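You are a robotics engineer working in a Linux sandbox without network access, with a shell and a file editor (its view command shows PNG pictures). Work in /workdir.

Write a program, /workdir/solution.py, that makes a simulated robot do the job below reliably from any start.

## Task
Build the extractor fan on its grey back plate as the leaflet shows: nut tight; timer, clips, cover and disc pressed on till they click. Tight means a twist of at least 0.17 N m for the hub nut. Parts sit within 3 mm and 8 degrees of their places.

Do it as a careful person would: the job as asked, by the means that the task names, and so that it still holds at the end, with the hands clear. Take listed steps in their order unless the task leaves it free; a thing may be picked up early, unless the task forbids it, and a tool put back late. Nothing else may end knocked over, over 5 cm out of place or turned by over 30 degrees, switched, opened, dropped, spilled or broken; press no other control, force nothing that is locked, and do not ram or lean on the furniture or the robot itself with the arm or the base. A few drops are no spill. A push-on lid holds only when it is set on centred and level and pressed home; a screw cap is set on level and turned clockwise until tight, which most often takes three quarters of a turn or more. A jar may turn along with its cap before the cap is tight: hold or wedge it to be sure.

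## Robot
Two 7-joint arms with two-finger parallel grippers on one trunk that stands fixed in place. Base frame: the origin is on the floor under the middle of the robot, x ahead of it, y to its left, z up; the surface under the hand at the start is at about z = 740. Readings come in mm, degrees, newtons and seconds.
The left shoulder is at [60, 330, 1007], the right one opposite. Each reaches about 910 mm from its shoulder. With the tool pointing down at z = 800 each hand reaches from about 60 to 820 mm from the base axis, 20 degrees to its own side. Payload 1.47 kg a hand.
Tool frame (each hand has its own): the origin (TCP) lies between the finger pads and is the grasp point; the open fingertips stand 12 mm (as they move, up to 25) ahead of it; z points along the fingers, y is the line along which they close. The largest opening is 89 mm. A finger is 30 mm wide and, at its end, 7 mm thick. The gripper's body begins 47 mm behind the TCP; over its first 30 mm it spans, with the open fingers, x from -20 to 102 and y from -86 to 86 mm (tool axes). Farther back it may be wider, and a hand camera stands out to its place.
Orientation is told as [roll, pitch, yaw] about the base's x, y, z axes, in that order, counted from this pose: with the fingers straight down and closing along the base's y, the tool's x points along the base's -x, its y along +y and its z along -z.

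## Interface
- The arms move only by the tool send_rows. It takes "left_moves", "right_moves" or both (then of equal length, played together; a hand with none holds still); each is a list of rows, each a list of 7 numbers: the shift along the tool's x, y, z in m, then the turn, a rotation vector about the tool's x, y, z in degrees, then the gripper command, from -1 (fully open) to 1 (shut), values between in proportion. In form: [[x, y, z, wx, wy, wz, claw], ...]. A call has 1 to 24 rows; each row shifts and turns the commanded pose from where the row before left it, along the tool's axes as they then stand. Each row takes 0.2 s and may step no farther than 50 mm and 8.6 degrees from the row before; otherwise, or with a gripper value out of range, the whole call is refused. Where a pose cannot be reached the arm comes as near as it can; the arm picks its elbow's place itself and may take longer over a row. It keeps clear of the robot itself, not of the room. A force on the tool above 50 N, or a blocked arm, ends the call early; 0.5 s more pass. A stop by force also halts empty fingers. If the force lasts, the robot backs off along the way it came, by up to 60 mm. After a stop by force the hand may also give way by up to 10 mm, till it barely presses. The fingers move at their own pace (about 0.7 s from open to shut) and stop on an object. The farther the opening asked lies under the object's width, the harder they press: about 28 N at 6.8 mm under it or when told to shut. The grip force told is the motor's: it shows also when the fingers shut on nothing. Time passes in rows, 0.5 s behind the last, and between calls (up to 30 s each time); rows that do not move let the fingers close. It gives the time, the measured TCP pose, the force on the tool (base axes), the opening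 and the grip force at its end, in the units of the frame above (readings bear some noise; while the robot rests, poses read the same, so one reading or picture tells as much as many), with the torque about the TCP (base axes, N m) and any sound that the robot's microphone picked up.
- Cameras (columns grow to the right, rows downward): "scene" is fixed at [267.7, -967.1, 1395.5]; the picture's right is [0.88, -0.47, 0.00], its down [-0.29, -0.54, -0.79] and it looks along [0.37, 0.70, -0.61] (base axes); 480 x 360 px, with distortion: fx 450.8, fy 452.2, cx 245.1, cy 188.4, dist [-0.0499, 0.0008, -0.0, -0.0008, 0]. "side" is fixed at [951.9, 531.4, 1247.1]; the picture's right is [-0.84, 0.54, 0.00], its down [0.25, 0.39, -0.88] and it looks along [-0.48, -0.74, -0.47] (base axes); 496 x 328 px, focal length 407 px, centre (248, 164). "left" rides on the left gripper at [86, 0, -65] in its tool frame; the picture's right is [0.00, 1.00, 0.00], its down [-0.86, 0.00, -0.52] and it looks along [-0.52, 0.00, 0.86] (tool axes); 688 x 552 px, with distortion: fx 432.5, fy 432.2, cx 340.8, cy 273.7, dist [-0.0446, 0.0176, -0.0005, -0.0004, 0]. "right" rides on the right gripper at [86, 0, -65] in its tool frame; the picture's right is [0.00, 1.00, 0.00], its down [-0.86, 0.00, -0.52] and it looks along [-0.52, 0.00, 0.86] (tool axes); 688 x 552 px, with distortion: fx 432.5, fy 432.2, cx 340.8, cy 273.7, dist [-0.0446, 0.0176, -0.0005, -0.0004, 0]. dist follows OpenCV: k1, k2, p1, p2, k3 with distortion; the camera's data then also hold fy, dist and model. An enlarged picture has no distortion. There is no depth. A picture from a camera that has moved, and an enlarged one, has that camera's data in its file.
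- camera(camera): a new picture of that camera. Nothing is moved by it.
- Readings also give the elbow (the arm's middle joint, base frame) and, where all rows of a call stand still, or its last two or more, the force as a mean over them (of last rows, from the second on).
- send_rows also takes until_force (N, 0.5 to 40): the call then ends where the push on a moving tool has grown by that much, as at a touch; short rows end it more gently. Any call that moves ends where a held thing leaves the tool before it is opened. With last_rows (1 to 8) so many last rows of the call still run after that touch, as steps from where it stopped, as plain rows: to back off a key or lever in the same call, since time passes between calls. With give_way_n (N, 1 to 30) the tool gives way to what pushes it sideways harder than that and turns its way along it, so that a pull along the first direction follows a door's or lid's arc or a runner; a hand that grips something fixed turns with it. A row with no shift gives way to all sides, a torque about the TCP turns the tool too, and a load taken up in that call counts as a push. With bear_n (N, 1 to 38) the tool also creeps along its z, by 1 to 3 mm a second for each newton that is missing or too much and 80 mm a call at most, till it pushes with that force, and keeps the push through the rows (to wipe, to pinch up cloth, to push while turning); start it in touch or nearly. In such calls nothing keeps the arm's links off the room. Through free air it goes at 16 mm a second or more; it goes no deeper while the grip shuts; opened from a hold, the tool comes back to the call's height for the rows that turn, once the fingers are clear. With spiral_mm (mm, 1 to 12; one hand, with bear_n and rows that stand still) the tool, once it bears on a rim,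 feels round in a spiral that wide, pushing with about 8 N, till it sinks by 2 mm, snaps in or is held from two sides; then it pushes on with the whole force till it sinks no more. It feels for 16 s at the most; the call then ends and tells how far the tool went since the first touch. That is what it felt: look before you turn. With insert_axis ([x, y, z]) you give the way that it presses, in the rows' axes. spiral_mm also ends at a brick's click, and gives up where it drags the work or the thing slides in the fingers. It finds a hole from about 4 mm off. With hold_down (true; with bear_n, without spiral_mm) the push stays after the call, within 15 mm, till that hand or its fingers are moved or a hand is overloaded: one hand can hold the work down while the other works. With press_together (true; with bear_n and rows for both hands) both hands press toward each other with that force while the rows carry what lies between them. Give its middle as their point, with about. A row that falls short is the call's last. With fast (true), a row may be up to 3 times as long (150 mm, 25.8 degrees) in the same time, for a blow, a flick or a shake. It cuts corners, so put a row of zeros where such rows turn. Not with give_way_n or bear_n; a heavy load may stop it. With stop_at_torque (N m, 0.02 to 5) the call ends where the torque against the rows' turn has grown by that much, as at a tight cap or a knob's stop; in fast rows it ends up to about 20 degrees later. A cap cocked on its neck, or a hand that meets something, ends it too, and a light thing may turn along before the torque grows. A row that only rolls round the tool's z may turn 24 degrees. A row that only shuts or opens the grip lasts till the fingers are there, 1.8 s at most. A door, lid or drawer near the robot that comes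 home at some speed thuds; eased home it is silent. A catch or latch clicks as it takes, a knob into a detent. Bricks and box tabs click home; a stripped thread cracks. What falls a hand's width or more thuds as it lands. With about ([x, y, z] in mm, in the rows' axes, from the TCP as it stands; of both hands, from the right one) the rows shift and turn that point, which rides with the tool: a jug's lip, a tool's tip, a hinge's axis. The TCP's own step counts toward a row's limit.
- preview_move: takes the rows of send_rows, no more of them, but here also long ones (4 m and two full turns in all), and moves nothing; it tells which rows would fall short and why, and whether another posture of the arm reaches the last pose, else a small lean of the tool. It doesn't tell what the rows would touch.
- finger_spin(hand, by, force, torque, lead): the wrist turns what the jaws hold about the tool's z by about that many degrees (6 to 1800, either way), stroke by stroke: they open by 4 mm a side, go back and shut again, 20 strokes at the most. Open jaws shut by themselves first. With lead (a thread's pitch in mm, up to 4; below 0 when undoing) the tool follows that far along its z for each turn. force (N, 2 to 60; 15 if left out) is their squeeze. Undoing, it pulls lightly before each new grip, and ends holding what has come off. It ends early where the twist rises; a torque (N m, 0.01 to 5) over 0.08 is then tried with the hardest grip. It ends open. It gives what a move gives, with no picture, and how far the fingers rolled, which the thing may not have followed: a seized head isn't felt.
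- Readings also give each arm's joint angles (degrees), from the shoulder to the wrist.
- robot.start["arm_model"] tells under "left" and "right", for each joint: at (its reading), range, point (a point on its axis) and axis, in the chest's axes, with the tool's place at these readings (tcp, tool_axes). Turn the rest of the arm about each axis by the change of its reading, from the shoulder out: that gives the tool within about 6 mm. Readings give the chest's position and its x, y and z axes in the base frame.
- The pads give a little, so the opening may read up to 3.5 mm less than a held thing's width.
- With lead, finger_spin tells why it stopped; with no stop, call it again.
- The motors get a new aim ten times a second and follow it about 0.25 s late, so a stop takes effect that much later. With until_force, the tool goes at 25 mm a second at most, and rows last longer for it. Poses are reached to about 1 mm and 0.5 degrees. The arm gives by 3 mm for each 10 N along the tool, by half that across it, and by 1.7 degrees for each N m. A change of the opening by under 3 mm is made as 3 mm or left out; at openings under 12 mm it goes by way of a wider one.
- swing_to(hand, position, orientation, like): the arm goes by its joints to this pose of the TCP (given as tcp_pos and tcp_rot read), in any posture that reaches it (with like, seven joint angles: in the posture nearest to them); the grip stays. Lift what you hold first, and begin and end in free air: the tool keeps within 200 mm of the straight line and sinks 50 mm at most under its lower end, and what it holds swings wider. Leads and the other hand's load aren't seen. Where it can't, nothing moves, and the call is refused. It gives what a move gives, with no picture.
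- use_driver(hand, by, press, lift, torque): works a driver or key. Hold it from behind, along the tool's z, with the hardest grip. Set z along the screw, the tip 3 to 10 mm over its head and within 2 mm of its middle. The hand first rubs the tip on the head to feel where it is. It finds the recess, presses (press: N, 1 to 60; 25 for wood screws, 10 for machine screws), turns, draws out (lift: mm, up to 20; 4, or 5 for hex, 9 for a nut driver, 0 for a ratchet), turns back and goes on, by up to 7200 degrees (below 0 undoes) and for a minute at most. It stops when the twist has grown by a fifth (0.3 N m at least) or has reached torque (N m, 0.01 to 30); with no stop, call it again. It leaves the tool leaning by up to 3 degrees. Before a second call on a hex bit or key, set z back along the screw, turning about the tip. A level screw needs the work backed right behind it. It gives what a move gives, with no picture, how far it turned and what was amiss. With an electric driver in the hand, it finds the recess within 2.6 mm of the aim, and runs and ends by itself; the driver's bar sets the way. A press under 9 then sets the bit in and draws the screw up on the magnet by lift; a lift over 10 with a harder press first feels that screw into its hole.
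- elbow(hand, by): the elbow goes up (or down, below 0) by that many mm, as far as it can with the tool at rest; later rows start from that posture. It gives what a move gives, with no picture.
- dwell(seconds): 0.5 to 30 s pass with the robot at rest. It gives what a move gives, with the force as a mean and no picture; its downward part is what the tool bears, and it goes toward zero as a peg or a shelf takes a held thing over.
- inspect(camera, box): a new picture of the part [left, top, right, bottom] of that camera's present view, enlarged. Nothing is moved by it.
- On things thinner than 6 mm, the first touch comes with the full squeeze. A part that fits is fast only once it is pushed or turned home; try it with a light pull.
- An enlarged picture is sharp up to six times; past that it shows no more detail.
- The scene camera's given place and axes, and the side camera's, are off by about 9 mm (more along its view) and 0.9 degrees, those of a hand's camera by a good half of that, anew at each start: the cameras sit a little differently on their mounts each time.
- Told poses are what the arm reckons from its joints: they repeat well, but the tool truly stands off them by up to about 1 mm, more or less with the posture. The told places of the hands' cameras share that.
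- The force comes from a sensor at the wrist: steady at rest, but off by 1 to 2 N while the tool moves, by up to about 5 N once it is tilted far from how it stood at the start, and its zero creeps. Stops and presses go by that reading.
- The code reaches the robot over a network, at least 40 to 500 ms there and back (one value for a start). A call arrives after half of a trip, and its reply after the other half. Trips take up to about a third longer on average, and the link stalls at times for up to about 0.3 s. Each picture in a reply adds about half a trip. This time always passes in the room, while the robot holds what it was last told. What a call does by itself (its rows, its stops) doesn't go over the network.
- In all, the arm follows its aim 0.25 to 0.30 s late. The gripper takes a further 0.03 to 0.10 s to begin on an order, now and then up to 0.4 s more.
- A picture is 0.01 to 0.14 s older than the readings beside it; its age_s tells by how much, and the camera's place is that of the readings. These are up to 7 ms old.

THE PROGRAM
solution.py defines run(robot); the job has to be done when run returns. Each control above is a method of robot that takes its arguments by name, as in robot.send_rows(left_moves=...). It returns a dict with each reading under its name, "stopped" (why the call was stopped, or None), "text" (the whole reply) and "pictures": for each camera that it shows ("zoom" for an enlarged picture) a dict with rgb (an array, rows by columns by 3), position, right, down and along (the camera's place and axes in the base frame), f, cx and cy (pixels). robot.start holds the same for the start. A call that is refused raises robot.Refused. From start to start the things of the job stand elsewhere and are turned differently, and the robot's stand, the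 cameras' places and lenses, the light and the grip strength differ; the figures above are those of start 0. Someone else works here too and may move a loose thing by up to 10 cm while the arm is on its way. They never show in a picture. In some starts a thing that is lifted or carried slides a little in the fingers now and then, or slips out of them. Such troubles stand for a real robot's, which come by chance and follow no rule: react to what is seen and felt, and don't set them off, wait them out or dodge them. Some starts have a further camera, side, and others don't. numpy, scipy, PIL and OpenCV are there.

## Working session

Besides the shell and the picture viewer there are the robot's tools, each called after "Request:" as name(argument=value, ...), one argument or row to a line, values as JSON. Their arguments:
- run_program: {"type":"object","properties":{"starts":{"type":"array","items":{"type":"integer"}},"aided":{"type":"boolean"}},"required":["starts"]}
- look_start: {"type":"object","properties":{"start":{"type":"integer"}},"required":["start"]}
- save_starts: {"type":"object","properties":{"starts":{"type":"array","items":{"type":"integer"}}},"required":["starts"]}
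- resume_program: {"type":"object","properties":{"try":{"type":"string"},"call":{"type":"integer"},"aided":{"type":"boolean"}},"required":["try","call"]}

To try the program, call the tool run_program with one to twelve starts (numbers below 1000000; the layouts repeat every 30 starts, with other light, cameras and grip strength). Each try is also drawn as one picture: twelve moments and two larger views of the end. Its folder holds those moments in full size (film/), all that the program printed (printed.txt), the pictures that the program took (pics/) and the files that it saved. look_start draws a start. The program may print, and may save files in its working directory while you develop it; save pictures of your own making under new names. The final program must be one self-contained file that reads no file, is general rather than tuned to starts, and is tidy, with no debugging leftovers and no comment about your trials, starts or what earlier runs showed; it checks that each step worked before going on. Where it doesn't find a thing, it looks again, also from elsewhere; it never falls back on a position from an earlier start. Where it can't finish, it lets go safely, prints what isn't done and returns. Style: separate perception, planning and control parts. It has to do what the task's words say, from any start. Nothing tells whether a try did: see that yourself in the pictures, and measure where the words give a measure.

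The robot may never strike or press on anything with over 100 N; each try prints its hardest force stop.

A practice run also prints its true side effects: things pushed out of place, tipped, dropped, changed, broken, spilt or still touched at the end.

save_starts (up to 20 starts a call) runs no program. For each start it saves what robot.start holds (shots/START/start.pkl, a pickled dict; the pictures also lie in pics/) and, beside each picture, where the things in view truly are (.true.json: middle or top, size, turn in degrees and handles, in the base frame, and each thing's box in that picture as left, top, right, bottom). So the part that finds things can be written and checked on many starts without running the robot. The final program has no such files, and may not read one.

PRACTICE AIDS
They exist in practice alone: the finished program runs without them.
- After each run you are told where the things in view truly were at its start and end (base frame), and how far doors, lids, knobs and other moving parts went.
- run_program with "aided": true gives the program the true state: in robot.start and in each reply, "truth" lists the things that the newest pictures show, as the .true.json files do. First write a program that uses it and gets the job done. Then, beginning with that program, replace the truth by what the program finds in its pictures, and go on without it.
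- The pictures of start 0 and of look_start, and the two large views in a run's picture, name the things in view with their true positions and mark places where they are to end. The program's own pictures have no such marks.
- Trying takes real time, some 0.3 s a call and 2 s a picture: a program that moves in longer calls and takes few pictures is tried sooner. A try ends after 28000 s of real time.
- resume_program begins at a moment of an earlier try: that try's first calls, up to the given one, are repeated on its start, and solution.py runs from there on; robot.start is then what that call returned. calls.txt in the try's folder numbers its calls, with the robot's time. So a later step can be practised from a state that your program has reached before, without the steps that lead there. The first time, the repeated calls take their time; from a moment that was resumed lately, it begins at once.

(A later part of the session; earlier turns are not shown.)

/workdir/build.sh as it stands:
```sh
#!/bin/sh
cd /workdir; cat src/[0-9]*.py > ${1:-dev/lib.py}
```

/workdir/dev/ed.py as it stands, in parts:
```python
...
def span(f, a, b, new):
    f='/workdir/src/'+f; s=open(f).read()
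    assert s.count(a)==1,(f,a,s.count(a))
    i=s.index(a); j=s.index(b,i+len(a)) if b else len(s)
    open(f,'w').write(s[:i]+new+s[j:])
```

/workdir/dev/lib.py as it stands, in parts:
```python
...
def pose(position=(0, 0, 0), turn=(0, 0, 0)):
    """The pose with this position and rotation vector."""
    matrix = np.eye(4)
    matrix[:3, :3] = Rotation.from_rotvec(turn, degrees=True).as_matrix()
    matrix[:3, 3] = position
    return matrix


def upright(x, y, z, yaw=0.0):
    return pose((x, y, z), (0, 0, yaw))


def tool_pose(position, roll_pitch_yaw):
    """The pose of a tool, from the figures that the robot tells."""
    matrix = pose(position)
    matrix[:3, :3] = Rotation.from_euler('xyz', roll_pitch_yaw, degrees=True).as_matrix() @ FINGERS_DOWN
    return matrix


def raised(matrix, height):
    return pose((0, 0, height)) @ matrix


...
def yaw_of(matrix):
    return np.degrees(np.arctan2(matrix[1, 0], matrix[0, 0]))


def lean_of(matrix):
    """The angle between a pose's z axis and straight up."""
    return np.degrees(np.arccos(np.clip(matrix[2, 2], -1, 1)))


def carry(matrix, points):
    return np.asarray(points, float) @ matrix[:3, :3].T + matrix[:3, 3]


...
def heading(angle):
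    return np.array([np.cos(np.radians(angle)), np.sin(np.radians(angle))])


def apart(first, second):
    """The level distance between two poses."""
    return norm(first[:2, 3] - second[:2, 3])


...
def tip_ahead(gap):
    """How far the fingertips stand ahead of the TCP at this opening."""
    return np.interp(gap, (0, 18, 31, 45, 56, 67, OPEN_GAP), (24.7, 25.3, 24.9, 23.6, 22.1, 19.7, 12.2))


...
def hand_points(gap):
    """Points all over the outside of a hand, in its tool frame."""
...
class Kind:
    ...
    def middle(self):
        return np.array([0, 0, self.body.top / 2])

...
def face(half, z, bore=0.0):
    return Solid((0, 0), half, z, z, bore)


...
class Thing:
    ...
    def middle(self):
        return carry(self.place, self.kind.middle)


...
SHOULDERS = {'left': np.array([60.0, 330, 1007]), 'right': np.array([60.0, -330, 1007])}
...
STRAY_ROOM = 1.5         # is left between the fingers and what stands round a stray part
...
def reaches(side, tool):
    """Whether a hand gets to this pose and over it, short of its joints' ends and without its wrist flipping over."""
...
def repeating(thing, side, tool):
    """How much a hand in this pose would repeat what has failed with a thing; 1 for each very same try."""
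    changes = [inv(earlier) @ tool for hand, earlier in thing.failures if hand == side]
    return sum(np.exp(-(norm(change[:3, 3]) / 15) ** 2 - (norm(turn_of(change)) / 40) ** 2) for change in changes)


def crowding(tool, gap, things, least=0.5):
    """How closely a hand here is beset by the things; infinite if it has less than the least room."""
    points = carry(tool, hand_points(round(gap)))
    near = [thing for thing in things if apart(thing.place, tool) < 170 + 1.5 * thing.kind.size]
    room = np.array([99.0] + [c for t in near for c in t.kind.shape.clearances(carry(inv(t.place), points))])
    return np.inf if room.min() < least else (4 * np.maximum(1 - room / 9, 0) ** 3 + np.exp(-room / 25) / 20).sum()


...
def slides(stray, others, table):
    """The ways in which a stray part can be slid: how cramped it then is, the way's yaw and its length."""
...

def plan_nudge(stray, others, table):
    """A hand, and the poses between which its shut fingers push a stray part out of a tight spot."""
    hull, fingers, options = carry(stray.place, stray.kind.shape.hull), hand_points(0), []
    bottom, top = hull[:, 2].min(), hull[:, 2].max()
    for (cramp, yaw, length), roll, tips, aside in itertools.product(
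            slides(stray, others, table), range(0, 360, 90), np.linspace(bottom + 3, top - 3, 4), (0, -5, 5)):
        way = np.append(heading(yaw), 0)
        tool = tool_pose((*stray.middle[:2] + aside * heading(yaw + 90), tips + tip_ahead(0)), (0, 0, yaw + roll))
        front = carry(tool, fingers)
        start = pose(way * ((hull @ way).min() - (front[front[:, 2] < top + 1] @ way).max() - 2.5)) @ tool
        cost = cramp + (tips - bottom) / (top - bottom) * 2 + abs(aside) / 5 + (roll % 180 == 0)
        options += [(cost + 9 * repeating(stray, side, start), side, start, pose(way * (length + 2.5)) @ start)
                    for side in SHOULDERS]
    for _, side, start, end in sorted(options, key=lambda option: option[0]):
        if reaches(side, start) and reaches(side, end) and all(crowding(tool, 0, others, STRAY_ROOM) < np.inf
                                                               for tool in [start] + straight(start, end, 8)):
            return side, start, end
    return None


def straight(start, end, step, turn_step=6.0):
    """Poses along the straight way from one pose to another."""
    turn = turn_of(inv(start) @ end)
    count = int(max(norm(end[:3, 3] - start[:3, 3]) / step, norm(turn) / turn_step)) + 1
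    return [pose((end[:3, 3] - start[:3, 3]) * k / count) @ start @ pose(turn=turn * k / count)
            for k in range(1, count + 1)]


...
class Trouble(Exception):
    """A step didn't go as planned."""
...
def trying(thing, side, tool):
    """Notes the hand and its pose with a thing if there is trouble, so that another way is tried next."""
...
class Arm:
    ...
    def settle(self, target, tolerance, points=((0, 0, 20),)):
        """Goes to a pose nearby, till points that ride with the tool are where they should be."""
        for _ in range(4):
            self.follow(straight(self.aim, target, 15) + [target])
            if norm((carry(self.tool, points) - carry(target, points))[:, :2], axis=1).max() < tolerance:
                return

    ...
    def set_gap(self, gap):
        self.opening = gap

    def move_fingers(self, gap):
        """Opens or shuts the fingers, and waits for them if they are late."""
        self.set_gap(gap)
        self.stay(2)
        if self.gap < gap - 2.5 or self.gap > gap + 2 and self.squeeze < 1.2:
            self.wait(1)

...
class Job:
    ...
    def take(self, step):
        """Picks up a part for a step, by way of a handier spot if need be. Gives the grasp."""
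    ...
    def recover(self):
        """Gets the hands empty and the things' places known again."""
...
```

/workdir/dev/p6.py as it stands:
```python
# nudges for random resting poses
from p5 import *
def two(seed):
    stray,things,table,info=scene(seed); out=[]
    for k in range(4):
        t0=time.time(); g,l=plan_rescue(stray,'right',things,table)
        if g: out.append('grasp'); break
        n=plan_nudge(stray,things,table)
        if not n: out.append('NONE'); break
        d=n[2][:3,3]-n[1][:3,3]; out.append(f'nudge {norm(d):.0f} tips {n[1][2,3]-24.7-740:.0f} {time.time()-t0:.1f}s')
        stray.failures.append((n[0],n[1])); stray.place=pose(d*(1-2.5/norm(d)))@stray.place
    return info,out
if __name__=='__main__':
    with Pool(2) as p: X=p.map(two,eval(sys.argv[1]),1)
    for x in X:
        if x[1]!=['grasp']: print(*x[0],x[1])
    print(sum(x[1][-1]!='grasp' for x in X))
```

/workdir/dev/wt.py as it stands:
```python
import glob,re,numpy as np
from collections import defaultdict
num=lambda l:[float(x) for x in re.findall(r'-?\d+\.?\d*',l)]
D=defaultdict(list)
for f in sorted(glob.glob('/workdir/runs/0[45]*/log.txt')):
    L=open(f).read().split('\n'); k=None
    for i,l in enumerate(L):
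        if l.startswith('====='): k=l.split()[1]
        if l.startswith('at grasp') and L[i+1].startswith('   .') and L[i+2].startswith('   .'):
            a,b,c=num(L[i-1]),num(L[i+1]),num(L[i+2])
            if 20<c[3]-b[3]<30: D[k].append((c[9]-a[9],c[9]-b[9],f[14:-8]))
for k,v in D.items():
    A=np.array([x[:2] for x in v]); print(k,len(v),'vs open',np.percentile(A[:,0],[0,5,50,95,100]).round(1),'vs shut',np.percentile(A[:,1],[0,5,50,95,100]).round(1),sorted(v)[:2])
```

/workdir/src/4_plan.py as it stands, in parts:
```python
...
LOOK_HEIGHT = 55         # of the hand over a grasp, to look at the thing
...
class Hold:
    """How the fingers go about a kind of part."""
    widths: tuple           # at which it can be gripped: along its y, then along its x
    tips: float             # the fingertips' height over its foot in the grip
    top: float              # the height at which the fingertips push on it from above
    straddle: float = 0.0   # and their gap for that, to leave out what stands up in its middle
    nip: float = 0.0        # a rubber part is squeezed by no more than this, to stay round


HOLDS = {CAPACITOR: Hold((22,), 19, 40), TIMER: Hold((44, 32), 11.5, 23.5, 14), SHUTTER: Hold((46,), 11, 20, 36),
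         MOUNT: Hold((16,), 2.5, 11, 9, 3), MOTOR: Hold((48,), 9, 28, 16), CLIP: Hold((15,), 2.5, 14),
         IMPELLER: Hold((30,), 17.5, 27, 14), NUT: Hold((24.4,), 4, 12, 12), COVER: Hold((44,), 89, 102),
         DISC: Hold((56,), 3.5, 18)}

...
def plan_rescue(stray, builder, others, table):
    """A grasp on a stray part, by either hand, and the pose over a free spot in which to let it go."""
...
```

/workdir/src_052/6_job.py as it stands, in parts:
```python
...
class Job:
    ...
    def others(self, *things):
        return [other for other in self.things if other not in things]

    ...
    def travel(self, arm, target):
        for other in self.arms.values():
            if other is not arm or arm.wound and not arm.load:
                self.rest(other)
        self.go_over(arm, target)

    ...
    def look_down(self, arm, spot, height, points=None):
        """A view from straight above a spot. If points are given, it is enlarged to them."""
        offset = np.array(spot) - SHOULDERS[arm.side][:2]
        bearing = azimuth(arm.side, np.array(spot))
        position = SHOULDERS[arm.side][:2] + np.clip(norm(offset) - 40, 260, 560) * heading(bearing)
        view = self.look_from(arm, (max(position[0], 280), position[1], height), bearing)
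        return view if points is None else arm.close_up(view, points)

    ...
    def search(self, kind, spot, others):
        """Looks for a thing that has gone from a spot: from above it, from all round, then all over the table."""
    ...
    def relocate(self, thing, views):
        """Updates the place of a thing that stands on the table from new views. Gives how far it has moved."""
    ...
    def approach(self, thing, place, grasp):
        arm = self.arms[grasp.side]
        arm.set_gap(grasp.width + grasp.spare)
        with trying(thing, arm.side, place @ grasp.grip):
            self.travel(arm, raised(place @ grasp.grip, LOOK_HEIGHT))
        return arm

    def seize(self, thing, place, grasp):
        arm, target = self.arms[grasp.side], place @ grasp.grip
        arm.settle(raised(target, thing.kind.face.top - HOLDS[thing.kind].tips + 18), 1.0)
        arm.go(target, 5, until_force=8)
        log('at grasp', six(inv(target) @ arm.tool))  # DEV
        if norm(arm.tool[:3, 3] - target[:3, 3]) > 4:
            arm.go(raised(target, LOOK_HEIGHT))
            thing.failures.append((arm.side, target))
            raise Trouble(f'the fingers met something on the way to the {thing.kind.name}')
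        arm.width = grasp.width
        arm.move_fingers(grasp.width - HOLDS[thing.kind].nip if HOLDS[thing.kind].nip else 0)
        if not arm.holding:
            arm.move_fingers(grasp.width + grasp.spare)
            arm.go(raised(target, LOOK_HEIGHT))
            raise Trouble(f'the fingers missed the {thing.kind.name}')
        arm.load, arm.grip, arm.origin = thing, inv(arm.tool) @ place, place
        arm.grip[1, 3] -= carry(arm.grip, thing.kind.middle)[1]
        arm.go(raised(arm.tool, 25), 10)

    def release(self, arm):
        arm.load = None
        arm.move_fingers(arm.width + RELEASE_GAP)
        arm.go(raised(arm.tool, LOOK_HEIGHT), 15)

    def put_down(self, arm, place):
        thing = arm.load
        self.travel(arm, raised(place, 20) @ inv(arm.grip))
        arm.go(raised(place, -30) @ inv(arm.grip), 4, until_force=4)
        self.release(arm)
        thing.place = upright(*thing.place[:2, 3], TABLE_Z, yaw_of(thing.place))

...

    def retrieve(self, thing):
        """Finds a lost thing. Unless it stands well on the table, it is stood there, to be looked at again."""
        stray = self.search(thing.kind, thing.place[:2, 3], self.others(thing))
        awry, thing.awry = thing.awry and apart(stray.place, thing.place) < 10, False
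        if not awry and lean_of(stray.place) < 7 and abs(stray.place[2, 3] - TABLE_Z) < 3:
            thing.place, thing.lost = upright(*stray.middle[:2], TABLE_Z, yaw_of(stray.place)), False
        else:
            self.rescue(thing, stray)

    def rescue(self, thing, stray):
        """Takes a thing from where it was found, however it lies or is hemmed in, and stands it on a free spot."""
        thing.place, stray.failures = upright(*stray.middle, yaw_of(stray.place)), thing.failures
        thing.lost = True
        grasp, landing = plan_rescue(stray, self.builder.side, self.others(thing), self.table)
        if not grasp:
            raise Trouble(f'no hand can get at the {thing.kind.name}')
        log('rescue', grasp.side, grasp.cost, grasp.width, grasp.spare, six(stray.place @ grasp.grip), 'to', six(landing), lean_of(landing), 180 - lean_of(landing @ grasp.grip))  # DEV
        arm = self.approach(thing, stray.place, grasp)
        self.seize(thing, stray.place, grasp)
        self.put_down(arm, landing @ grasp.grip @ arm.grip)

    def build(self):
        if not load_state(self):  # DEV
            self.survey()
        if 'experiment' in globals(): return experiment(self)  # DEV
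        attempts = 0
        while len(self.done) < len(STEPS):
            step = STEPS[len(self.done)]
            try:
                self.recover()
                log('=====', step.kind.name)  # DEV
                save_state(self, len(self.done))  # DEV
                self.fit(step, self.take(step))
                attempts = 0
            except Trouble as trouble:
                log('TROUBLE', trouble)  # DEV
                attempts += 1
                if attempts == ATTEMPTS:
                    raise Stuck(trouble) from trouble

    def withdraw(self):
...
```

View /workdir/pics/m.png

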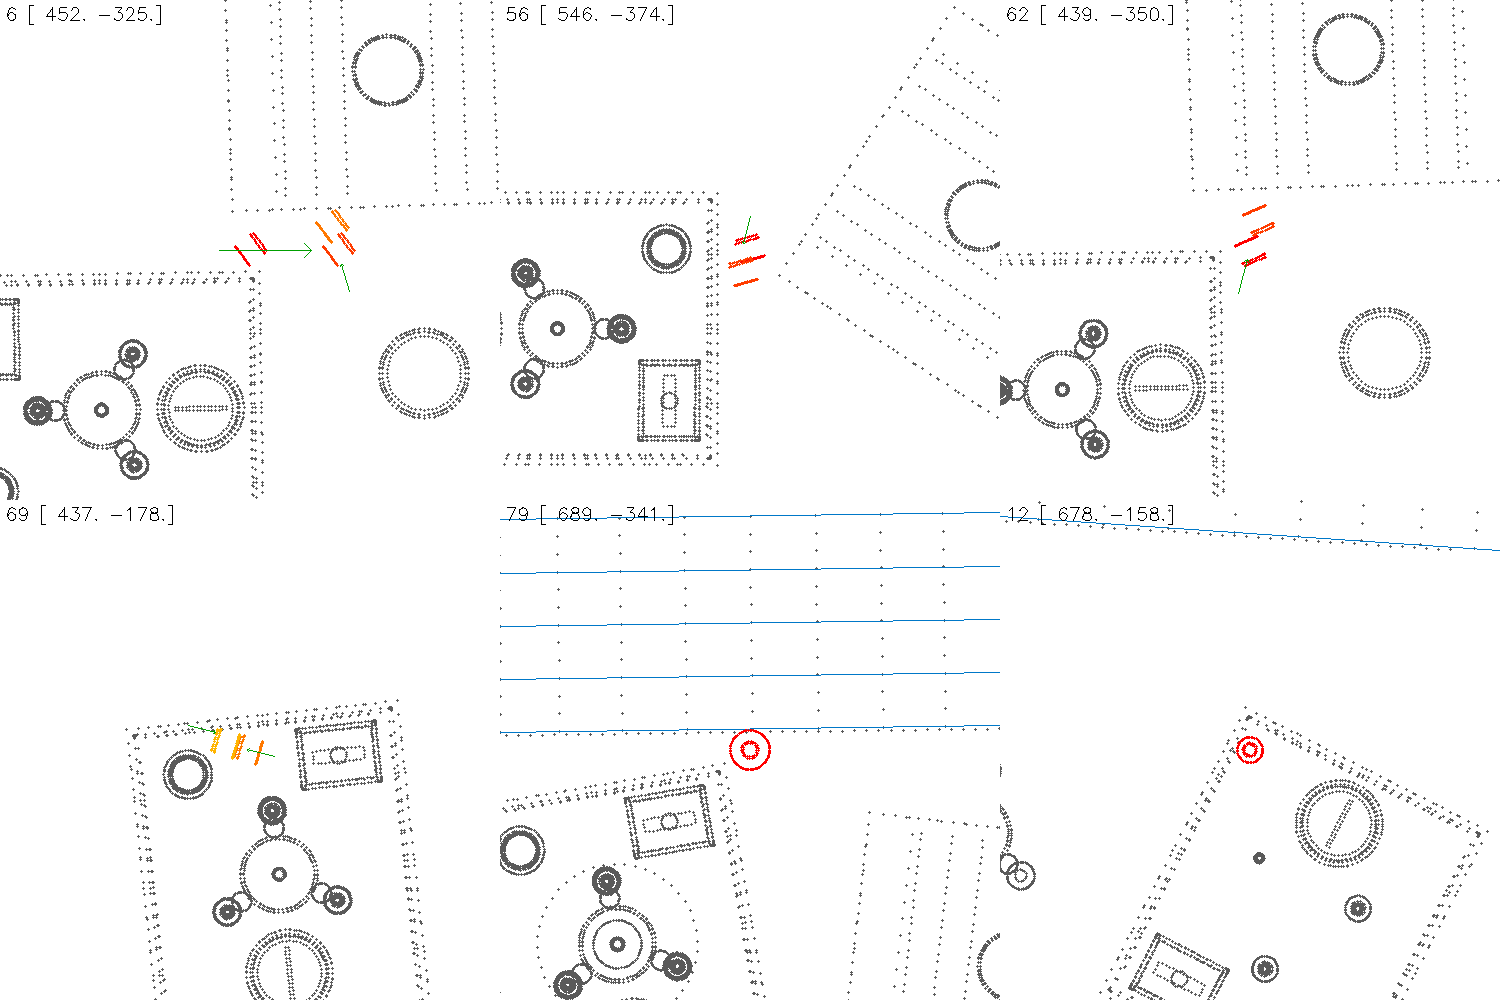

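```bash
cd /workdir && python3 - <<'P'
import sys; sys.path.insert(0,'dev'); from ed import *
span('4_plan.py','def plan_nudge(stray, others, table):','def straight(','''def plan_nudge(stray, others, table):
    """A hand, and the poses between which its shut fingers push a stray part out of a tight spot."""
    hull, fingers, options = carry(stray.place, stray.kind.shape.hull), hand_points(0), []
    bottom, top = hull[:, 2].min(), hull[:, 2].max()
    for (cramp, yaw, length), roll, pitch, share, aside in itertools.product(
            slides(stray, others, table), range(0, 360, 90), (0, 20, 35), (0.25, 0.5, 0.7, 0.85), (0, -5, 5)):
        way, corner = np.append(heading(yaw), 0), (15 * (pitch > 0), 0, tip_ahead(0))
        tips = (*stray.middle[:2] + aside * heading(yaw + 90), bottom + share * (top - bottom))
        tool = tool_pose(tips, (0, -pitch, yaw + roll)) @ pose(np.negative(corner))
        front = carry(tool, fingers)
        start = pose(way * ((hull @ way).min() - (front[front[:, 2] < top + 1] @ way).max() - 2.5)) @ tool
        cost = cramp + 2 * share + abs(aside) / 5 + pitch / 20 + (roll % 180 == 0)
        options += [(cost + 9 * repeating(stray, side, start), side, start, pose(way * (length + 2.5)) @ start)
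                    for side in SHOULDERS]
    for _, side, start, end in sorted(options, key=lambda option: option[0]):
        if reaches(side, start) and reaches(side, end) and all(crowding(tool, 0, others, STRAY_ROOM) < np.inf
                                                               for tool in [start] + straight(start, end, 8)):
            return side, start, end
    return None


''')
P
./build.sh && cd dev && python3 - <<'P'
from lib import *
for p in (20,-20):
    T=tool_pose((0,0,0),(0,p,0)); print(p,carry(T,[(15,0,24.7),(-15,0,24.7),(86,0,-65)]))
P
```

```text
20 [[-22.54   0.   -18.08]
 [  5.65   0.   -28.34]
 [-58.58   0.    90.49]]
-20 [[  -5.65    0.    -28.34]
 [  22.54    0.    -18.08]
 [-103.04    0.     31.67]]
```

```bash
cd /workdir && python3 - <<'P'
import sys; sys.path.insert(0,'dev'); from ed import *
sub('4_plan.py',('(15 * (pitch > 0), 0, tip_ahead(0))','(-15 * (pitch > 0), 0, tip_ahead(0))'),('(0, -pitch, yaw + roll)','(0, pitch, yaw + roll)'))
P
./build.sh && cd dev && time python3 p6.py "[2,6,12,17,39,45,53,56,62,68,69,79,84,88,91,96]"
```

```text
2 25 5 mount up [ 79. -90.] ['nudge 82 tips 9 4.9s', 'grasp']
6 13 8 clip lie [-94. -99.] ['nudge 58 tips 8 2.6s', 'nudge 18 tips 8 9.6s', 'NONE']
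12 18 5 mount down [-78. -71.] ['nudge 82 tips 17 13.9s', 'grasp']
17 22 0 capacitor lie [-71. -25.] ['nudge 82 tips 15 5.7s', 'grasp']
39 29 8 clip lie [42. 58.] ['nudge 17 tips 14 3.9s', 'nudge 82 tips 14 3.5s', 'grasp']
45 27 8 clip lie [43. 28.] ['nudge 47 tips 12 10.0s', 'nudge 18 tips 20 4.7s', 'nudge 18 tips 20 5.3s', 'nudge 17 tips 20 6.6s']
53 22 3 mount lie [-42.  95.] ['nudge 82 tips 8 2.0s', 'grasp']
56 11 9 clip lie [120.  49.] ['nudge 72 tips 8 5.6s', 'grasp']
62 13 8 clip lie [-119.  -85.] ['nudge 42 tips 16 5.8s', 'grasp']
68 14 7 clip lie [43. 28.] ['nudge 27 tips 14 9.7s', 'grasp']
69 1 8 clip lie [79. 10.] ['nudge 82 tips 19 6.8s', 'grasp']
79 3 11 nut down [ 106. -102.] ['NONE']
84 19 9 clip lie [-19.  59.] ['nudge 57 tips 8 4.6s', 'grasp']
88 15 4 mount lie [-110.  -29.] ['nudge 83 tips 8 5.2s', 'grasp']
91 22 5 mount lie [ 18. -68.] ['nudge 22 tips 15 4.4s', 'grasp']
96 24 9 clip lie [-67.  69.] ['nudge 18 tips 14 3.7s', 'grasp']
3
real	1m27.566s
user	2m45.127s
sys	0m0.106s
```

```bash
cd /workdir && python3 - <<'P'
import sys; sys.path.insert(0,'dev'); from ed import *
sub('4_plan.py',
('''    nip: float = 0.0        # a rubber part is squeezed by no more than this, to stay round
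''','''    nip: float = 0.0        # a rubber part is squeezed by no more than this, to stay round
    weight: float = 0.3     # N, at most
'''),
('''MOTOR: Hold((48,), 9, 28, 16), CLIP: Hold((15,), 2.5, 14),
         IMPELLER: Hold((30,), 17.5, 27, 14), NUT: Hold((24.4,), 4, 12, 12), COVER: Hold((44,), 89, 102),
         DISC: Hold((56,), 3.5, 18)}''','''MOTOR: Hold((48,), 9, 28, 16, weight=2.5),
         CLIP: Hold((15,), 2.5, 14), IMPELLER: Hold((30,), 17.5, 27, 14, weight=0.6), NUT: Hold((24.4,), 4, 12, 12),
         COVER: Hold((44,), 89, 102, weight=2.5), DISC: Hold((56,), 3.5, 18)}'''))
span('6_job.py','    def retrieve(self, thing):','    def build(self):','''    def retrieve(self, thing):
        """Finds a lost thing. Unless it stands well on the table, it is stood there, to be looked at again."""
        if thing.kind.size < 60:
            self.relocate(self.work, [self.look_down(self.builder, self.work.place[:2, 3], 1010)])
        stray = self.search(thing.kind, thing.place[:2, 3], self.others(thing))
        awry, thing.awry = thing.awry and apart(stray.place, thing.place) < 10, False
        if not awry and lean_of(stray.place) < 7 and abs(stray.place[2, 3] - TABLE_Z) < 3:
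            thing.place, thing.lost = upright(*stray.middle[:2], TABLE_Z, yaw_of(stray.place)), False
        else:
            self.rescue(thing, stray)

    def rescue(self, thing, stray):
        """Takes a thing from where it was found, however it lies or is hemmed in, and stands it on a free spot."""
        thing.place, stray.failures = upright(*stray.middle, yaw_of(stray.place)), thing.failures
        thing.lost = True
        grasp, landing = plan_rescue(stray, self.builder.side, self.others(thing), self.table)
        if 'NUDGE' in globals() and not thing.failures: grasp = None  # DEV
        if not grasp:
            return self.nudge(thing, stray)
        log('rescue', grasp.side, grasp.cost, grasp.width, grasp.spare, six(stray.place @ grasp.grip), 'to', six(landing), lean_of(landing), 180 - lean_of(landing @ grasp.grip))  # DEV
        arm = self.approach(thing, stray.place, grasp)
        with trying(thing, arm.side, stray.place @ grasp.grip):
            self.seize(thing, stray.place, grasp)
            weight = self.weigh(arm)
        self.put_down(arm, landing @ grasp.grip @ arm.grip)

    def nudge(self, thing, stray):
        """Pushes a stray part aside, to where the fingers may get round it."""
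        side, start, end = plan_nudge(stray, self.others(thing), self.table)
        if not side:
            raise Trouble(f'no hand can get at the {thing.kind.name}')
        log('nudge', side, six(start), six(end))  # DEV
        arm = self.arms[side]
        thing.failures.append((side, start))
        arm.set_gap(0)
        self.travel(arm, raised(start, LOOK_HEIGHT))
        arm.settle(raised(start, 2 * thing.kind.bulk), 1.0)
        if not arm.go(start, 5, until_force=5):
            arm.go(end, 5, until_force=4)
            thing.place = pose(arm.tool[:3, 3] - start[:3, 3]) @ thing.place
        arm.go(raised(arm.tool, LOOK_HEIGHT), 15)

''')
sub('4_plan.py',('''            return side, start, end
    return None
''','''            return side, start, end
    return None, None, None
'''))
P
cd dev; python3 wt.py; grep -n "at grasp" -B2 -A3 ../runs/051_start11/log.txt | tail -40 | cut -c1-170
```

```text
capacitor 48 vs open [-4.1 -0.8 -0.3  0.1  0.2] vs shut [-4.5 -1.  -0.4 -0.1  0. ] [(-4.1000000000000005, -4.5, '040_start7'), (-0.9, -1.0, '045_start17')]
timer 43 vs open [-1.  -0.9 -0.4 -0.   0.2] vs shut [-1.9 -1.1 -0.5 -0.1  0. ] [(-1.0, -0.9, '046_start24'), (-1.0, -0.8, '045_start19')]
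shutter 37 vs open [-1.  -0.6 -0.3  0.2  0.3] vs shut [-2.8 -2.5 -0.2  0.   0.1] [(-1.0, -1.1, '048_start177'), (-0.7, -0.7, '048_start148')]
mount 119 vs open [-2.3 -0.7 -0.2  0.3  0.6] vs shut [-2.3 -0.8 -0.2  0.2  0.6] [(-2.3, -2.3, '051_start11'), (-1.2, -1.1, '041_start2')]
motor 28 vs open [-2.7 -2.6 -2.2 -1.8 -1.7] vs shut [-6.2 -5.1 -2.5 -2.  -1.7] [(-2.6999999999999997, -3.1999999999999997, '048_start121'), (-2.6, -2.6, '045_start19')]
clip 77 vs open [-0.8 -0.6 -0.1  0.3  0.6] vs shut [-2.5 -0.7 -0.2  0.2  0.5] [(-0.8, -0.8, '048_start148'), (-0.7, -0.8, '042_start14')]
impeller 30 vs open [-1.3 -0.9 -0.4  0.   0.2] vs shut [-2.  -1.6 -0.5 -0.2 -0.1] [(-1.3, -1.6, '048_start148'), (-0.9, -0.6, '050_start148')]
nut 31 vs open [-1.  -0.8 -0.5 -0.1 -0.1] vs shut [-1.  -1.  -0.6 -0.3 -0.3] [(-1.0, -1.0, '045_start21'), (-0.8, -1.0, '046_start25')]
cover 24 vs open [-2.6 -2.6 -2.1 -1.8 -1.4] vs shut [-3.5 -3.2 -2.1 -1.8 -1.5] [(-2.6, -2.3000000000000003, '045_start19'), (-2.6, -2.1, '046_start24')]
disc 22 vs open [-1.  -0.7 -0.4 -0.1  0.3] vs shut [-0.9 -0.8 -0.4 -0.1  0. ] [(-1.0, -0.9, '045_start19'), (-0.7, -0.8, '045_start17')]
855-   . 1919.0 r [489.4   1.1 770.5] [  0.    0.  152.6] F [0.2 1.9 0.9] T -0.01 g 27.9 0.1 j [ 33  30   5 111  -4  39  68]
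856:at grasp [-0.18 -0.22 -0.49  0.    0.   -0.02]
857-   . 1920.5 r [489.3   1.  770.7] [  0.    0.  152.6] F [0.3 1.9 1. ] T -0.01 g 14.1 3.4 j [ 32  30   5 111  -4  39  68]
858-   . 1922.0 r [489.    0.5 795.9] [  0.    0.  152.6] F [0.  2.  0.6] T -0.02 g 14.1 3.5 j [ 32  27   6 111  -4  42  68]
859-   . 1925.3 r [490.1  -0.3 786.1] [   0.2    0.1 -142.2] F [0.1 2.  0.7] T -0.02 g 14.1 3.7 j [ 22  29  17 111 -13  41   8]
--
879-   . 1979.5 r [490.8   0.8 796.1] [  0.1   0.  -81.2] F [-0.1  2.5  1. ] T -0.02 g 27.5 0.1 j [ 19  28  20 111 -14  43 -52]
880-   . 1981.6 r [491.1   1.4 770. ] [  0.1   0.  -81.2] F [0.6 2.1 0.8] T -0.01 g 27.5 0.1 j [ 20  32  19 111 -15  40 -51]
881:at grasp [ 0.48  0.14 -0.38  0.03 -0.    0.11]
882-   . 1983.1 r [491.1   1.4 769.9] [  0.1   0.  -81.2] F [0.1 2.1 0.6] T -0.01 g 14.7 5.3 j [ 20  32  19 111 -15  40 -51]
883-   . 1984.6 r [490.9   1.  795. ] [  0.1   0.  -81.3] F [0.1 2.2 0.3] T -0.02 g 14.7 5.2 j [ 19  29  20 111 -14  43 -52]
884-   . 1987.8 r [490.1   0.8 786. ] [  -0.2    0.  -142.3] F [-0.1  2.   0.5] T -0.02 g 14.7 4.9 j [ 29  28   9 111  -6  41   4]
--
904-   . 2039.8 r [488.4   0.4 795.4] [  -0.1    0.  -107.7] F [-0.1  2.5  0.3] T -0.01 g 27.5 0.1 j [ 27  27  11 111  -8  42 -30]
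905-   . 2042.2 r [489.2   0.5 773.6] [  -0.1    0.  -107.8] F [-0.2  2.5  0.1] T -0.02 g 27.5 0.1 j [ 27  30  11 111  -8  40 -29] stopped in row 6 (right hand): the forc
906:at grasp [ 0.32  0.09 -4.19  0.1  -0.   -0.19]
907-   . 2043.7 r [488.7  -0.2 825. ] [   0.     0.2 -108.3] F [-0.3  2.3 -0.1] T -0.02 g 27.5 0.0 j [ 26  24  12 111  -7  46 -30]
908-TROUBLE the fingers met something on the way to the mount
909-   . 2047.0 r [ 456.6  -23.8 1010.4] [   0.4   31.2 -142.4] F [-1.2  5.1  1.6] T -0.4 g 88.9 0.1 j [ 21 -15  16 137   8  26  -6]
--
927-   . 2100.7 l [487.    0.5 795.9] [   0.1    0.1 -114.5] F [-1.2  0.1  0.2] T -0.01 g 27.5 0.1 j [ 18  28  22 112 -15  43 113]
928-   . 2102.9 l [487.    0.6 769.7] [   0.1    0.1 -114.6] F [-0.8  0.1  0.3] T -0.03 g 27.5 0.1 j [ 19  31  20 112 -16  40 114]
929:at grasp [ 0.15 -0.32 -0.62 -0.1   0.1   0.19]
930-   . 2104.4 l [487.1   0.4 769.8] [   0.1    0.1 -114.6] F [-1.3 -0.1  0.4] T -0.02 g 14.1 3.1 j [ 19  31  20 112 -16  40 114]
931-   . 2105.9 l [486.9   0.1 795.8] [   0.1    0.1 -114.6] F [-1.2  0.1  0.2] T -0.01 g 14.1 3.2 j [ 18  28  21 112 -15  43 113]
932-   . 2109.4 l [489.5  -0.5 788.9] [  0.    0.1 165.2] F [-1.5 -0.2  0.3] T -0.01 g 12.8 0.0 j [  5  33  35 110 -27  45  41] stopped in row 13 (left hand): the held th
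--
953-   . 2174.9 l [484.9  -0.7 795.6] [   0.1   -0.2 -153.8] F [-1.  -0.1  0.3] T -0.02 g 27.5 0.1 j [  0  34  42 111 -31  47  85]
954-   . 2177.1 l [484.8   0.1 769.2] [   0.1   -0.2 -153.8] F [-1.2 -0.2  0.4] T -0.01 g 27.5 0.0 j [  1  37  40 111 -33  44  86]
955:at grasp [-0.21 -0.13 -0.38 -0.1  -0.2   0.06]
956-   . 2178.5 l [484.9  -0.  769.3] [   0.1   -0.2 -153.8] F [-0.9 -0.4  0.7] T -0.01 g 14.7 4.6 j [  1  37  40 111 -33  44  86]
957-   . 2180.0 l [485.2  -0.7 794.5] [   0.1   -0.1 -153.8] F [-0.8 -0.2  0.2] T -0.03 g 14.7 5.3 j [  0  34  41 111 -30  47  84]
958-   . 2183.4 l [490.3  -0.5 786.2] [  0.    0.  142.6] F [-0.9  0.1  0.2] T -0.01 g 14.7 5.3 j [ -8  42  52 108 -43  51  28]
--
982-   . 2257.9 l [561.1 -82.5 797.9] [-0.1 24.1 51.4] F [-1.1 -0.1  0.3] T 0.05 g 27.5 0.1 j [  23   49   13   76   17   59 -106]
983-   . 2260.2 l [562.2 -83.  781.6] [-0.6 24.  51.1] F [-2.2  0.3  2.5] T 0.06 g 27.5 0.0 j [  23   51   13   76   16   57 -106] stopped in row 6 (left hand): the force
984:at grasp [ 3.61 -1.19 -9.6   0.47  0.    0.3 ]
985-   . 2261.6 l [560.9 -82.6 825.7] [ 0.5 23.9 51.7] F [-1.6 -0.2  0.1] T 0.07 g 27.5 0.2 j [  23   47   13   75   16   63 -104]
986-TROUBLE the fingers met something on the way to the mount
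987-   . 2267.4 l [ 305.3  387.2 1059.4] [ -0.4   0.2 175.8] F [-1.4  0.1  0.3] T -0.02 g 27.5 0.1 j [-14 -46   1 139   0  86 -18]
```

```bash
cd /workdir && python3 - <<'P'
import sys; sys.path.insert(0,'dev'); from ed import *
sub('6_job.py',
('''        with trying(thing, arm.side, stray.place @ grasp.grip):
            self.seize(thing, stray.place, grasp)
            weight = self.weigh(arm)
''','''        self.seize(thing, stray.place, grasp)
'''))
span('6_job.py','    def seize(self, thing, place, grasp):','    def release(self, arm):','''    def seize(self, thing, place, grasp):
        """Takes hold of a thing and lifts it a little, making sure that nothing else comes along."""
        arm, hold, target = self.arms[grasp.side], HOLDS[thing.kind], place @ grasp.grip
        arm.settle(raised(target, thing.kind.face.top - hold.tips + 18), 1.0)
        arm.go(target, 5, until_force=8)
        log('at grasp', six(inv(target) @ arm.tool))  # DEV
        if norm(arm.tool[:3, 3] - target[:3, 3]) > 4:
            arm.go(raised(target, LOOK_HEIGHT))
            thing.failures.append((arm.side, target))
            raise Trouble(f'the fingers met something on the way to the {thing.kind.name}')
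        arm.width, empty = grasp.width, arm.force[2]
        arm.move_fingers(grasp.width - hold.nip if hold.nip else 0)
        if not arm.holding:
            self.release(arm, grasp.spare)
            raise Trouble(f'the fingers missed the {thing.kind.name}')
        arm.load, arm.grip, arm.origin = thing, inv(arm.tool) @ place, place
        arm.grip[1, 3] -= carry(arm.grip, thing.kind.middle)[1]
        arm.go(raised(arm.tool, 25), 10)
        if empty - arm.force[2] > hold.weight + 1.4:
            arm.go(target, 5, until_force=6)
            self.release(arm, grasp.spare)
            thing.lost, thing.place = True, upright(*thing.middle, yaw_of(thing.place))
            thing.failures.append((arm.side, target))
            raise Trouble(f'something hangs on the {thing.kind.name}')

''')
sub('6_job.py',('''    def release(self, arm):
        arm.load = None
        arm.move_fingers(arm.width + RELEASE_GAP)''','''    def release(self, arm, spare=RELEASE_GAP):
        arm.load = None
        arm.move_fingers(arm.width + spare)'''))
P
cat drops.sh rdrop.sh resume.sh rec.sh sm.sh; ls runs/051_start11/s_* runs/051_start3/s_*; grep -n "state\|DROP\|TROUBLE\|rescue" runs/051_start3/log.txt | head -20 | cut -c1-200;  grep -n "state\|DROP\|TROUBLE\|rescue" runs/051_start11/log.txt | head -40 | cut -c1-200
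```

```text
#!/bin/sh
# drops.sh STEPS SEED SPAN: solution.py that lets go of these steps' parts on the way
cd /workdir; ./build.sh solution.py; printf '\nDROPS = %s\nSEED = %s\nSPAN = %s\n' "$1" "$2" "$3" >> solution.py; cat dev/x/drops.py >> solution.py
#!/bin/sh
# rdrop.sh RUN TAG STEPS SEED SPAN: resume with drops
cd /workdir; ./resume.sh $1 $2; printf '\nDROPS = %s\nSEED = %s\nSPAN = %s\n' "$3" "$4" "$5" >> solution.py; cat dev/x/drops.py >> solution.py
#!/bin/sh
# resume.sh RUN TAG [experiment.py]: solution.py that goes on from a saved state
cd /workdir; ./build.sh solution.py
python3 - "$1" "$2" <<'P'
import sys,base64,zlib,pickle
b=open(f'runs/{sys.argv[1]}/s_{sys.argv[2]}.pkl','rb').read()
open('solution.py','a').write('\nRESUME = %r\n'%base64.b64encode(zlib.compress(b)).decode())
print('call',pickle.loads(b)['n'])
P
[ -n "$3" ] && cat "$3" >> solution.py
true
#!/bin/sh
# rec.sh RUNPREFIX: the recoveries in the logs
for d in /workdir/runs/$1*; do echo "## $d $(cat $d/printed.txt | tail -3 | tr '\n' ' ')"; python3 - $d/log.txt <<'Q'
import sys,re
out=[];cur='';t=0;last=None
for l in open(sys.argv[1]):
    l=l.replace('np.float64','').replace('array',''); w=l.split()
    if not w: continue
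    n=[float(x) for x in re.findall(r'-?\d+\.?\d*',l)]
    if w[0]=='.': t=n[0]
    if w[0]=='=====':
        cur+=' |'+w[1][:5]+'@%d'%t
    elif w[0]=='DROP': out.append(cur); cur='  DROP'
    elif w[0]=='TROUBLE': cur+=' !!'+('slip' if 'slipped' in l else l[8:70].strip())+'!!'
    elif w[0]=='guesses': cur+=' g'+str([(int(n[i]),int(n[i+1]),int(n[i+2]),n[i+6]) for i in range(2,len(n)-6,7)][:2]).replace(' ','')
    elif w[0]=='closer': cur+=' C'+str([(int(n[i]),int(n[i+1]),int(n[i+2]),'L%d'%n[i+6],n[i+7]) for i in range(0,len(n)-7,8)][:2]).replace(' ','').replace("'",'')
    elif w[0]=='keep' and w[2]=='closer': cur+='k'+w[1]
    elif w[0]=='rescue': cur+=' R(%s c%.1f w%d s%d lean%d pitch%d)'%(w[1],n[0],n[1],n[2],n[-2],n[-1])
    elif w[0]=='.' and 'stopped' in l and 'as much as' not in l and 'torque grew' not in l and 'left the tool' not in l: cur+=' STOP('+l.split('stopped')[1][:70]+')'
out.append(cur+' end@%d'%t); print('\n'.join(out))
Q
done
#!/bin/sh
# sm.sh RUNPREFIX: short summary of logs
for d in /workdir/runs/$1*; do echo "## $d $(cat $d/printed.txt | head -3 | tr '\n' ' ')"; python3 - $d/log.txt <<'P'
import sys,re
out=[];cur=''
for l in open(sys.argv[1]):
    l=re.sub(r'\s+',' ',l).replace('[ ','[').strip(); w=l.split(' ')
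    num=lambda: [float(x) for x in re.findall(r'-?\d+\.?\d*',l)]
    if l.startswith('====='): out.append(cur); cur=w[1][:5]+':'
    elif l.startswith('TROUBLE'): cur+=' !!'+l[8:70]+'!!'
    elif l.startswith('fetch'): cur+=' fetch-'+w[1]+'-t%d'%num()[6]
    elif l.startswith('moved'): cur+=' MOVED'
    elif l.startswith('held'):
        n=num()
        if n[6]<.5 or max(map(abs,n[:3]))>1.2 or max(map(abs,n[3:6]))>1.2: cur+=' held'+str(n)
    elif l.startswith('refit'):
        n=num()
        if n[6]<.47: cur+=' refit-%s%.2f'%(w[1][:4],n[6])
    elif l.startswith('down'): cur+=' d%.1f'%num()[2]
    elif l.startswith('pushed'): cur+=' p%.1f'%num()[0]
    elif l.startswith('seated'): cur+='' if num()[6]>.55 else ' seated%.2f'%num()[6]
    elif l.startswith('twists'): cur+=' T%.2f'%num()[-1]
    elif l.startswith('stroke'): last=w[2]; cur=re.sub(r' turned\S+','',cur)+' turned'+w[2]
    elif l.startswith('calibrate'): cur+=' cal%s'%w[2]
    elif l.startswith('found'): cur+='' if num()[6]>.42 else ' weak-'+w[1]+str(num()[6])
    elif l.startswith('.'):
        if 'heard' in l: cur+=' '+l.split('heard: ')[1].split()[0]+'@%.0f'%float(re.search(r'F \[\S+ \S+ ([^\] ]+)',l).group(1))
        if 'left the tool' in l: cur+=' LEFT'
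        elif 'stopped' in l and 'as much as' not in l and 'torque grew' not in l: cur+=' STOP('+l.split('stopped')[1][:80]+')'
out.append(cur); print(' | '.join(out))
P
done
runs/051_start11/s_0_122.pkl
runs/051_start11/s_0_35.pkl
runs/051_start11/s_1_143.pkl
runs/051_start11/s_1_202.pkl
runs/051_start11/s_2_231.pkl
runs/051_start11/s_2_290.pkl
runs/051_start11/s_3_308.pkl
runs/051_start11/s_3_363.pkl
runs/051_start11/s_4_382.pkl
runs/051_start11/s_overcapacitor.pkl
runs/051_start11/s_overmount.pkl
runs/051_start11/s_overshutter.pkl
runs/051_start11/s_overtimer.pkl
runs/051_start3/s_0_35.pkl
runs/051_start3/s_0_92.pkl
runs/051_start3/s_1_110.pkl
runs/051_start3/s_overcapacitor.pkl
44:state 0 35
56:DROP at row 13
59:TROUBLE the capacitor has slipped from the fingers
74:rescue right 3.66 22 12 [645.61 -94.85 771.82  38.67 163.77  -4.06] to [ 610.   -120.    743.83  -20.87    7.4    79.95] 20.37 57.0
101:state 0 92
119:state overcapacitor 104
132:state 1 110
143:DROP at row 14
146:TROUBLE the timer has slipped from the fingers
165:TROUBLE no hand can get at the timer
180:TROUBLE no hand can get at the timer
195:TROUBLE no hand can get at the timer
210:TROUBLE no hand can get at the timer
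225:TROUBLE no hand can get at the timer
240:TROUBLE no hand can get at the timer
255:TROUBLE no hand can get at the timer
44:state 0 35
55:DROP at row 7
58:TROUBLE the capacitor has slipped from the fingers
73:rescue right 5.84 22 12 [ 622.05 -329.98  772.05   92.2  -154.59   -0.  ] to [ 630.   -180.    745.81   32.41   -4.4    43.77] 31.9 57.0
99:rescue right 2.16 22 12 [ 629.38 -207.69  773.13 -121.85  107.01   25.9 ] to [ 630.   -180.    741.36    6.81    1.94   -2.26] 7.08 57.0
129:state 0 122
148:state overcapacitor 134
164:state 1 143
175:DROP at row 13
178:TROUBLE the timer has slipped from the fingers
193:rescue left 1.03 44 12 [ 399.66 -218.68  777.73  -12.05 -167.54   -0.06] to [530.   -40.   740.34   0.54  -1.12  51.79] 1.2 12.0
223:state 1 202
242:state overtimer 215
266:state 2 231
277:DROP at row 8
280:TROUBLE the shutter has slipped from the fingers
295:rescue left 0.53 46 12 [ 442.89 -123.48  775.46  127.11  127.45    0.  ] to [450.   -80.   740.92  -1.46   1.75   7.53] 2.28 18.0
325:state 2 290
343:state overshutter 302
356:state 3 308
367:DROP at row 6
370:TROUBLE the mount has slipped from the fingers
385:rescue right 3.7 16 12 [ 423.95 -266.33  771.68  101.61  148.28    0.56] to [ 410.   -400.    740.03    0.26   -0.08  -77.83] 0.25 0.0
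411:state 3 363
430:state overmount 376
443:state 4 382
455:DROP at row 6
458:TROUBLE the mount has slipped from the fingers
473:rescue left 11.65 11 12 [ 524.22 -168.64  775.35  113.41  114.71  -24.3 ] to [ 550.   -100.    747.95  -53.71   72.93   19.39] 90.0 0.0
502:rescue right 0.66 16 12 [493.83  24.98 769.82 152.97  94.24   0.32] to [490.     0.   740.75   0.3   -0.25 -25.77] 0.38 0.0
527:rescue right 0.61 16 12 [490.75   0.58 769.36 178.33  24.45  -0.  ] to [490.     0.   740.75   0.51  -1.01  21.89] 1.13 0.0
552:rescue right 1.95 16 12 [563.11 -83.36 767.3  163.82  74.58   0.  ] to [ 550.   -100.    744.28  -34.11    5.96   68.1 ] 32.56 57.0
558:TROUBLE the fingers met something on the way to the mount
573:rescue right 0.62 16 12 [490.48   0.25 768.86 147.37 103.35   0.  ] to [490.     0.   740.75   0.51  -0.38 -32.18] 0.63 0.0
598:rescue right 0.61 16 12 [ 489.55   -0.35  769.43 -175.76  -38.83    0.  ] to [490.     0.   740.75   0.54  -0.89  12.58] 1.03 0.0
623:rescue right 0.62 16 12 [489.22   0.26 769.55 162.54  77.33   0.  ] to [490.     0.   740.75   0.34  -0.35 -12.92] 0.48 0.0
648:rescue right 0.62 16 12 [489.5    0.17 769.89 120.87 133.38   0.  ] to [490.     0.   740.75   0.48  -0.21 -58.14] 0.5 0.0
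660:TROUBLE a part does not come to stand
675:rescue right 0.59 16 12 [490.11   0.37 769.8  170.11  58.84   0.  ] to [490.     0.   740.75   1.1   -1.42  -0.63] 1.79 0.0
700:rescue right 0.62 16 12 [ 489.36    0.48  769.58 -179.89    6.35   -0.  ] to [490.     0.   740.75   0.27  -0.89  41.55] 0.91 0.0
```

```bash
cd /workdir && cat dev/x/drops.py; ls dev/x; sed -n 140,148p runs/051_start3/log.txt | cut -c1-200; sed -n 115,126p runs/051_start3/calls.txt | cut -c1-120;  sed -n 452,460p runs/051_start11/log.txt | cut -c1-200; sed -n 388,398p runs/051_start11/calls.txt | cut -c1-120
```

```text
import random
DROP_KINDS = DROPS
_line_up = Job.line_up
_seen = set()
def _dropping(self, arm, step, turn):
    rnd = random.Random(int(arm.robot.start['right_tcp_pos'][0] * 10) * 100 + len(self.done) + SEED)
    if len(self.done) not in _seen and len(self.done) in DROP_KINDS:
        _seen.add(len(self.done))
        arm.robot.drop = (rnd.uniform(*SPAN), arm.width)
    return _line_up(self, arm, step, turn)
Job.line_up = _dropping
drops.py
mount1.py
under.py
unw.py
at grasp [-0.35  0.33  0.65  0.4  -0.2  -0.02]
   . 211.5 r [427.3  17.8 775.7] [  -0.4   -0.2 -169.8] F [ 0.  -0.2  0.5] T 0.0 g 32.0 27.8 j [ 35  24   9 120  -5  36  37]
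   . 212.7 r [427.2  17.3 800.4] [  -0.4   -0.2 -169.8] F [-0.1 -0.2 -0.1] T 0.0 g 32.0 27.8 j [ 34  21   9 120  -4  39  36]
DROP at row 14
   . 217.0 r [ 642.5 -293.2  836.2] [-0.4 -0.1 99.4] F [ 0.2 -0.4  0.3] T 0.0 g 36.0 0.0 j [ 15  30 -14  99   9  51  78]
   . 218.6 r [ 642.2 -293.1  835.9] [-0.4  0.  99.4] F [ 0.2 -0.3  0.2] T 0.0 g 36.0 0.1 j [ 15  30 -14  99   9  51  78]
TROUBLE the timer has slipped from the fingers
   . 223.1 r [ 602.8 -296.4 1009.4] [  -0.2   31.  -176.5] F [ 0.2 -0.1  0.3] T 0.01 g 88.4 0.1 j [ 18  -6 -14 129  -3  26   2]
   . 224.2 r [ 602.9 -296.4 1009.4] [  -0.2   31.  -176.6] F [ 0.2 -0.3  0.4] T 0.02 g 88.4 0.0 j [ 18  -6 -14 129  -3  26   2]
115 207.9 s send_rows
116 210.1 s send_rows
117 211.5 s send_rows
118 212.7 s send_rows
119 217.0 s send_rows
120 218.6 s dwell
121 223.1 s send_rows
122 224.2 s dwell
123 224.2 s camera
124 226.3 s send_rows
125 227.4 s dwell
126 227.4 s camera
at grasp [-0.06  0.14 -0.28 -0.1   0.   -0.2 ]
   . 928.4 r [595.  -88.6 768.9] [   0.1    0.1 -149.8] F [-0.1  1.   0.4] T -0.01 g 14.3 4.8 j [  4  40  24  99 -22  46   8]
   . 929.9 r [594.9 -88.8 794.3] [   0.1    0.1 -149.8] F [-0.1  1.1  0.2] T -0.01 g 14.3 4.1 j [  3  37  25  98 -20  49   7]
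DROP at row 6
   . 932.8 r [ 497.9 -211.4  812.3] [  0.2   0.2 157.1] F [0.  0.9 0.2] T -0.01 g 20.0 0.1 j [ -3  12  18 131  -6  38  43]
   . 934.6 r [ 498.3 -211.3  812.3] [  0.2   0.1 157.3] F [0.3 1.2 0.1] T -0.01 g 20.0 0.1 j [ -3  12  18 131  -6  38  43]
TROUBLE the mount has slipped from the fingers
   . 938.0 r [ 460.2 -222.9 1010.2] [  -0.5   31.  -165.1] F [-1.   3.2  1.5] T -0.27 g 88.9 0.1 j [ 10 -33   5 152   7  30  -5]
   . 939.4 r [ 460.4 -222.9 1010.1] [  -0.5   31.  -165.1] F [-1.   3.2  1.5] T -0.27 g 88.9 0.1 j [ 10 -33   5 152   7  30  -5]
388 924.8 s send_rows
389 926.9 s send_rows
390 928.4 s send_rows
391 929.9 s send_rows
392 932.8 s send_rows
393 934.6 s dwell
394 938.0 s send_rows
395 939.4 s dwell
396 939.7 s camera
397 942.2 s send_rows
398 943.6 s dwell
```

```bash
cd /workdir && cat > dev/x/lost.py <<'P'

def experiment(job):
    for a in job.arms.values(): a.aim = a.tool.copy(); a.calibrated = True; a.opening = a.gap
    kind = STEPS[len(job.done)].kind
    t = min((t for t in job.things if t.kind is kind), key=lambda t: apart(t.place, job.work.place))
    t.place, t.lost = upright(*job.builder.tool[:2, 3], TABLE_Z), True
    n = len(job.done)
    for k in range(8):
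        try:
            job.recover(); log('=====', kind.name)
            job.fit(STEPS[n], job.take(STEPS[n])); return
        except Trouble as e: log('TROUBLE', e)
P
./resume.sh 051_start3 1_110 dev/x/lost.py; sed -i "s/    if w\[0\]=='=====':/    if w[0]=='nudge': cur+=' NUDGE(%s %s)'%(w[1],[int(x) for x in n[:3]+n[6:9]])\n    elif w[0]=='=====':/" rec.sh
```

```text
call 110
```

Request:
resume_program(
  try="051_start3",
  call=120,
)

```text
start 3: the program ran to its end; ended at 524 s after 142 calls; force stops 0; side effects: none; picture: runs/053_start3/film.png
truly, at the start (base frame, mm): fan back plate middle [567.0, -260.0, 755.0], turned 10.0 degrees; motor mount middle [289.0, 65.0, 745.0], turned -95.0 degrees; motor mount middle [365.0, -145.0, 745.0], turned -149.0 degrees; motor mount middle [308.0, 101.0, 745.0], turned 127.0 degrees; fan motor middle [554.0, -59.0, 773.0], turned -65.0 degrees; impeller middle [662.0, 69.0, 753.0], turned -179.0 degrees; draught shutter middle [404.0, 112.0, 750.0], turned 86.0 degrees; capacitor middle [466.0, 243.0, 760.0], turned -166.0 degrees; push clip middle [455.0, -121.0, 747.0], turned -27.0 degrees; push clip middle [372.0, 59.0, 747.0], turned 73.0 degrees; push clip middle [306.0, -306.0, 747.0], turned 7.0 degrees; hub nut middle [407.0, -303.0, 746.0], turned 44.0 degrees; timer module middle [428.0, 18.0, 752.0], turned 100.0 degrees; grille cover middle [553.0, -507.0, 791.0], turned -97.0 degrees; trim disc middle [379.0, -368.0, 749.0], turned -86.0 degrees; leaflet middle [795.0, -343.0, 873.0], turned -89.0 degrees
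truly, at the end (base frame, mm): fan back plate middle [567.0, -261.0, 755.0], turned 9.0 degrees; motor mount middle [289.0, 65.0, 745.0], turned -95.0 degrees; motor mount middle [365.0, -145.0, 745.0], turned -149.0 degrees; motor mount middle [308.0, 101.0, 745.0], turned 127.0 degrees; fan motor middle [554.0, -59.0, 773.0], turned -65.0 degrees; impeller middle [662.0, 69.0, 753.0], turned -179.0 degrees; draught shutter middle [404.0, 112.0, 750.0], turned 86.0 degrees; capacitor middle [626.0, -201.0, 764.0], turned 48.0 degrees; push clip middle [455.0, -121.0, 747.0], turned -27.0 degrees; push clip middle [372.0, 59.0, 747.0], turned 73.0 degrees; push clip middle [306.0, -306.0, 747.0], turned 7.0 degrees; hub nut middle [407.0, -303.0, 746.0], turned 44.0 degrees; timer module middle [643.0, -294.0, 756.0], turned -170.0 degrees; grille cover middle [553.0, -507.0, 791.0], turned -97.0 degrees; trim disc middle [379.0, -368.0, 749.0], turned -86.0 degrees
```

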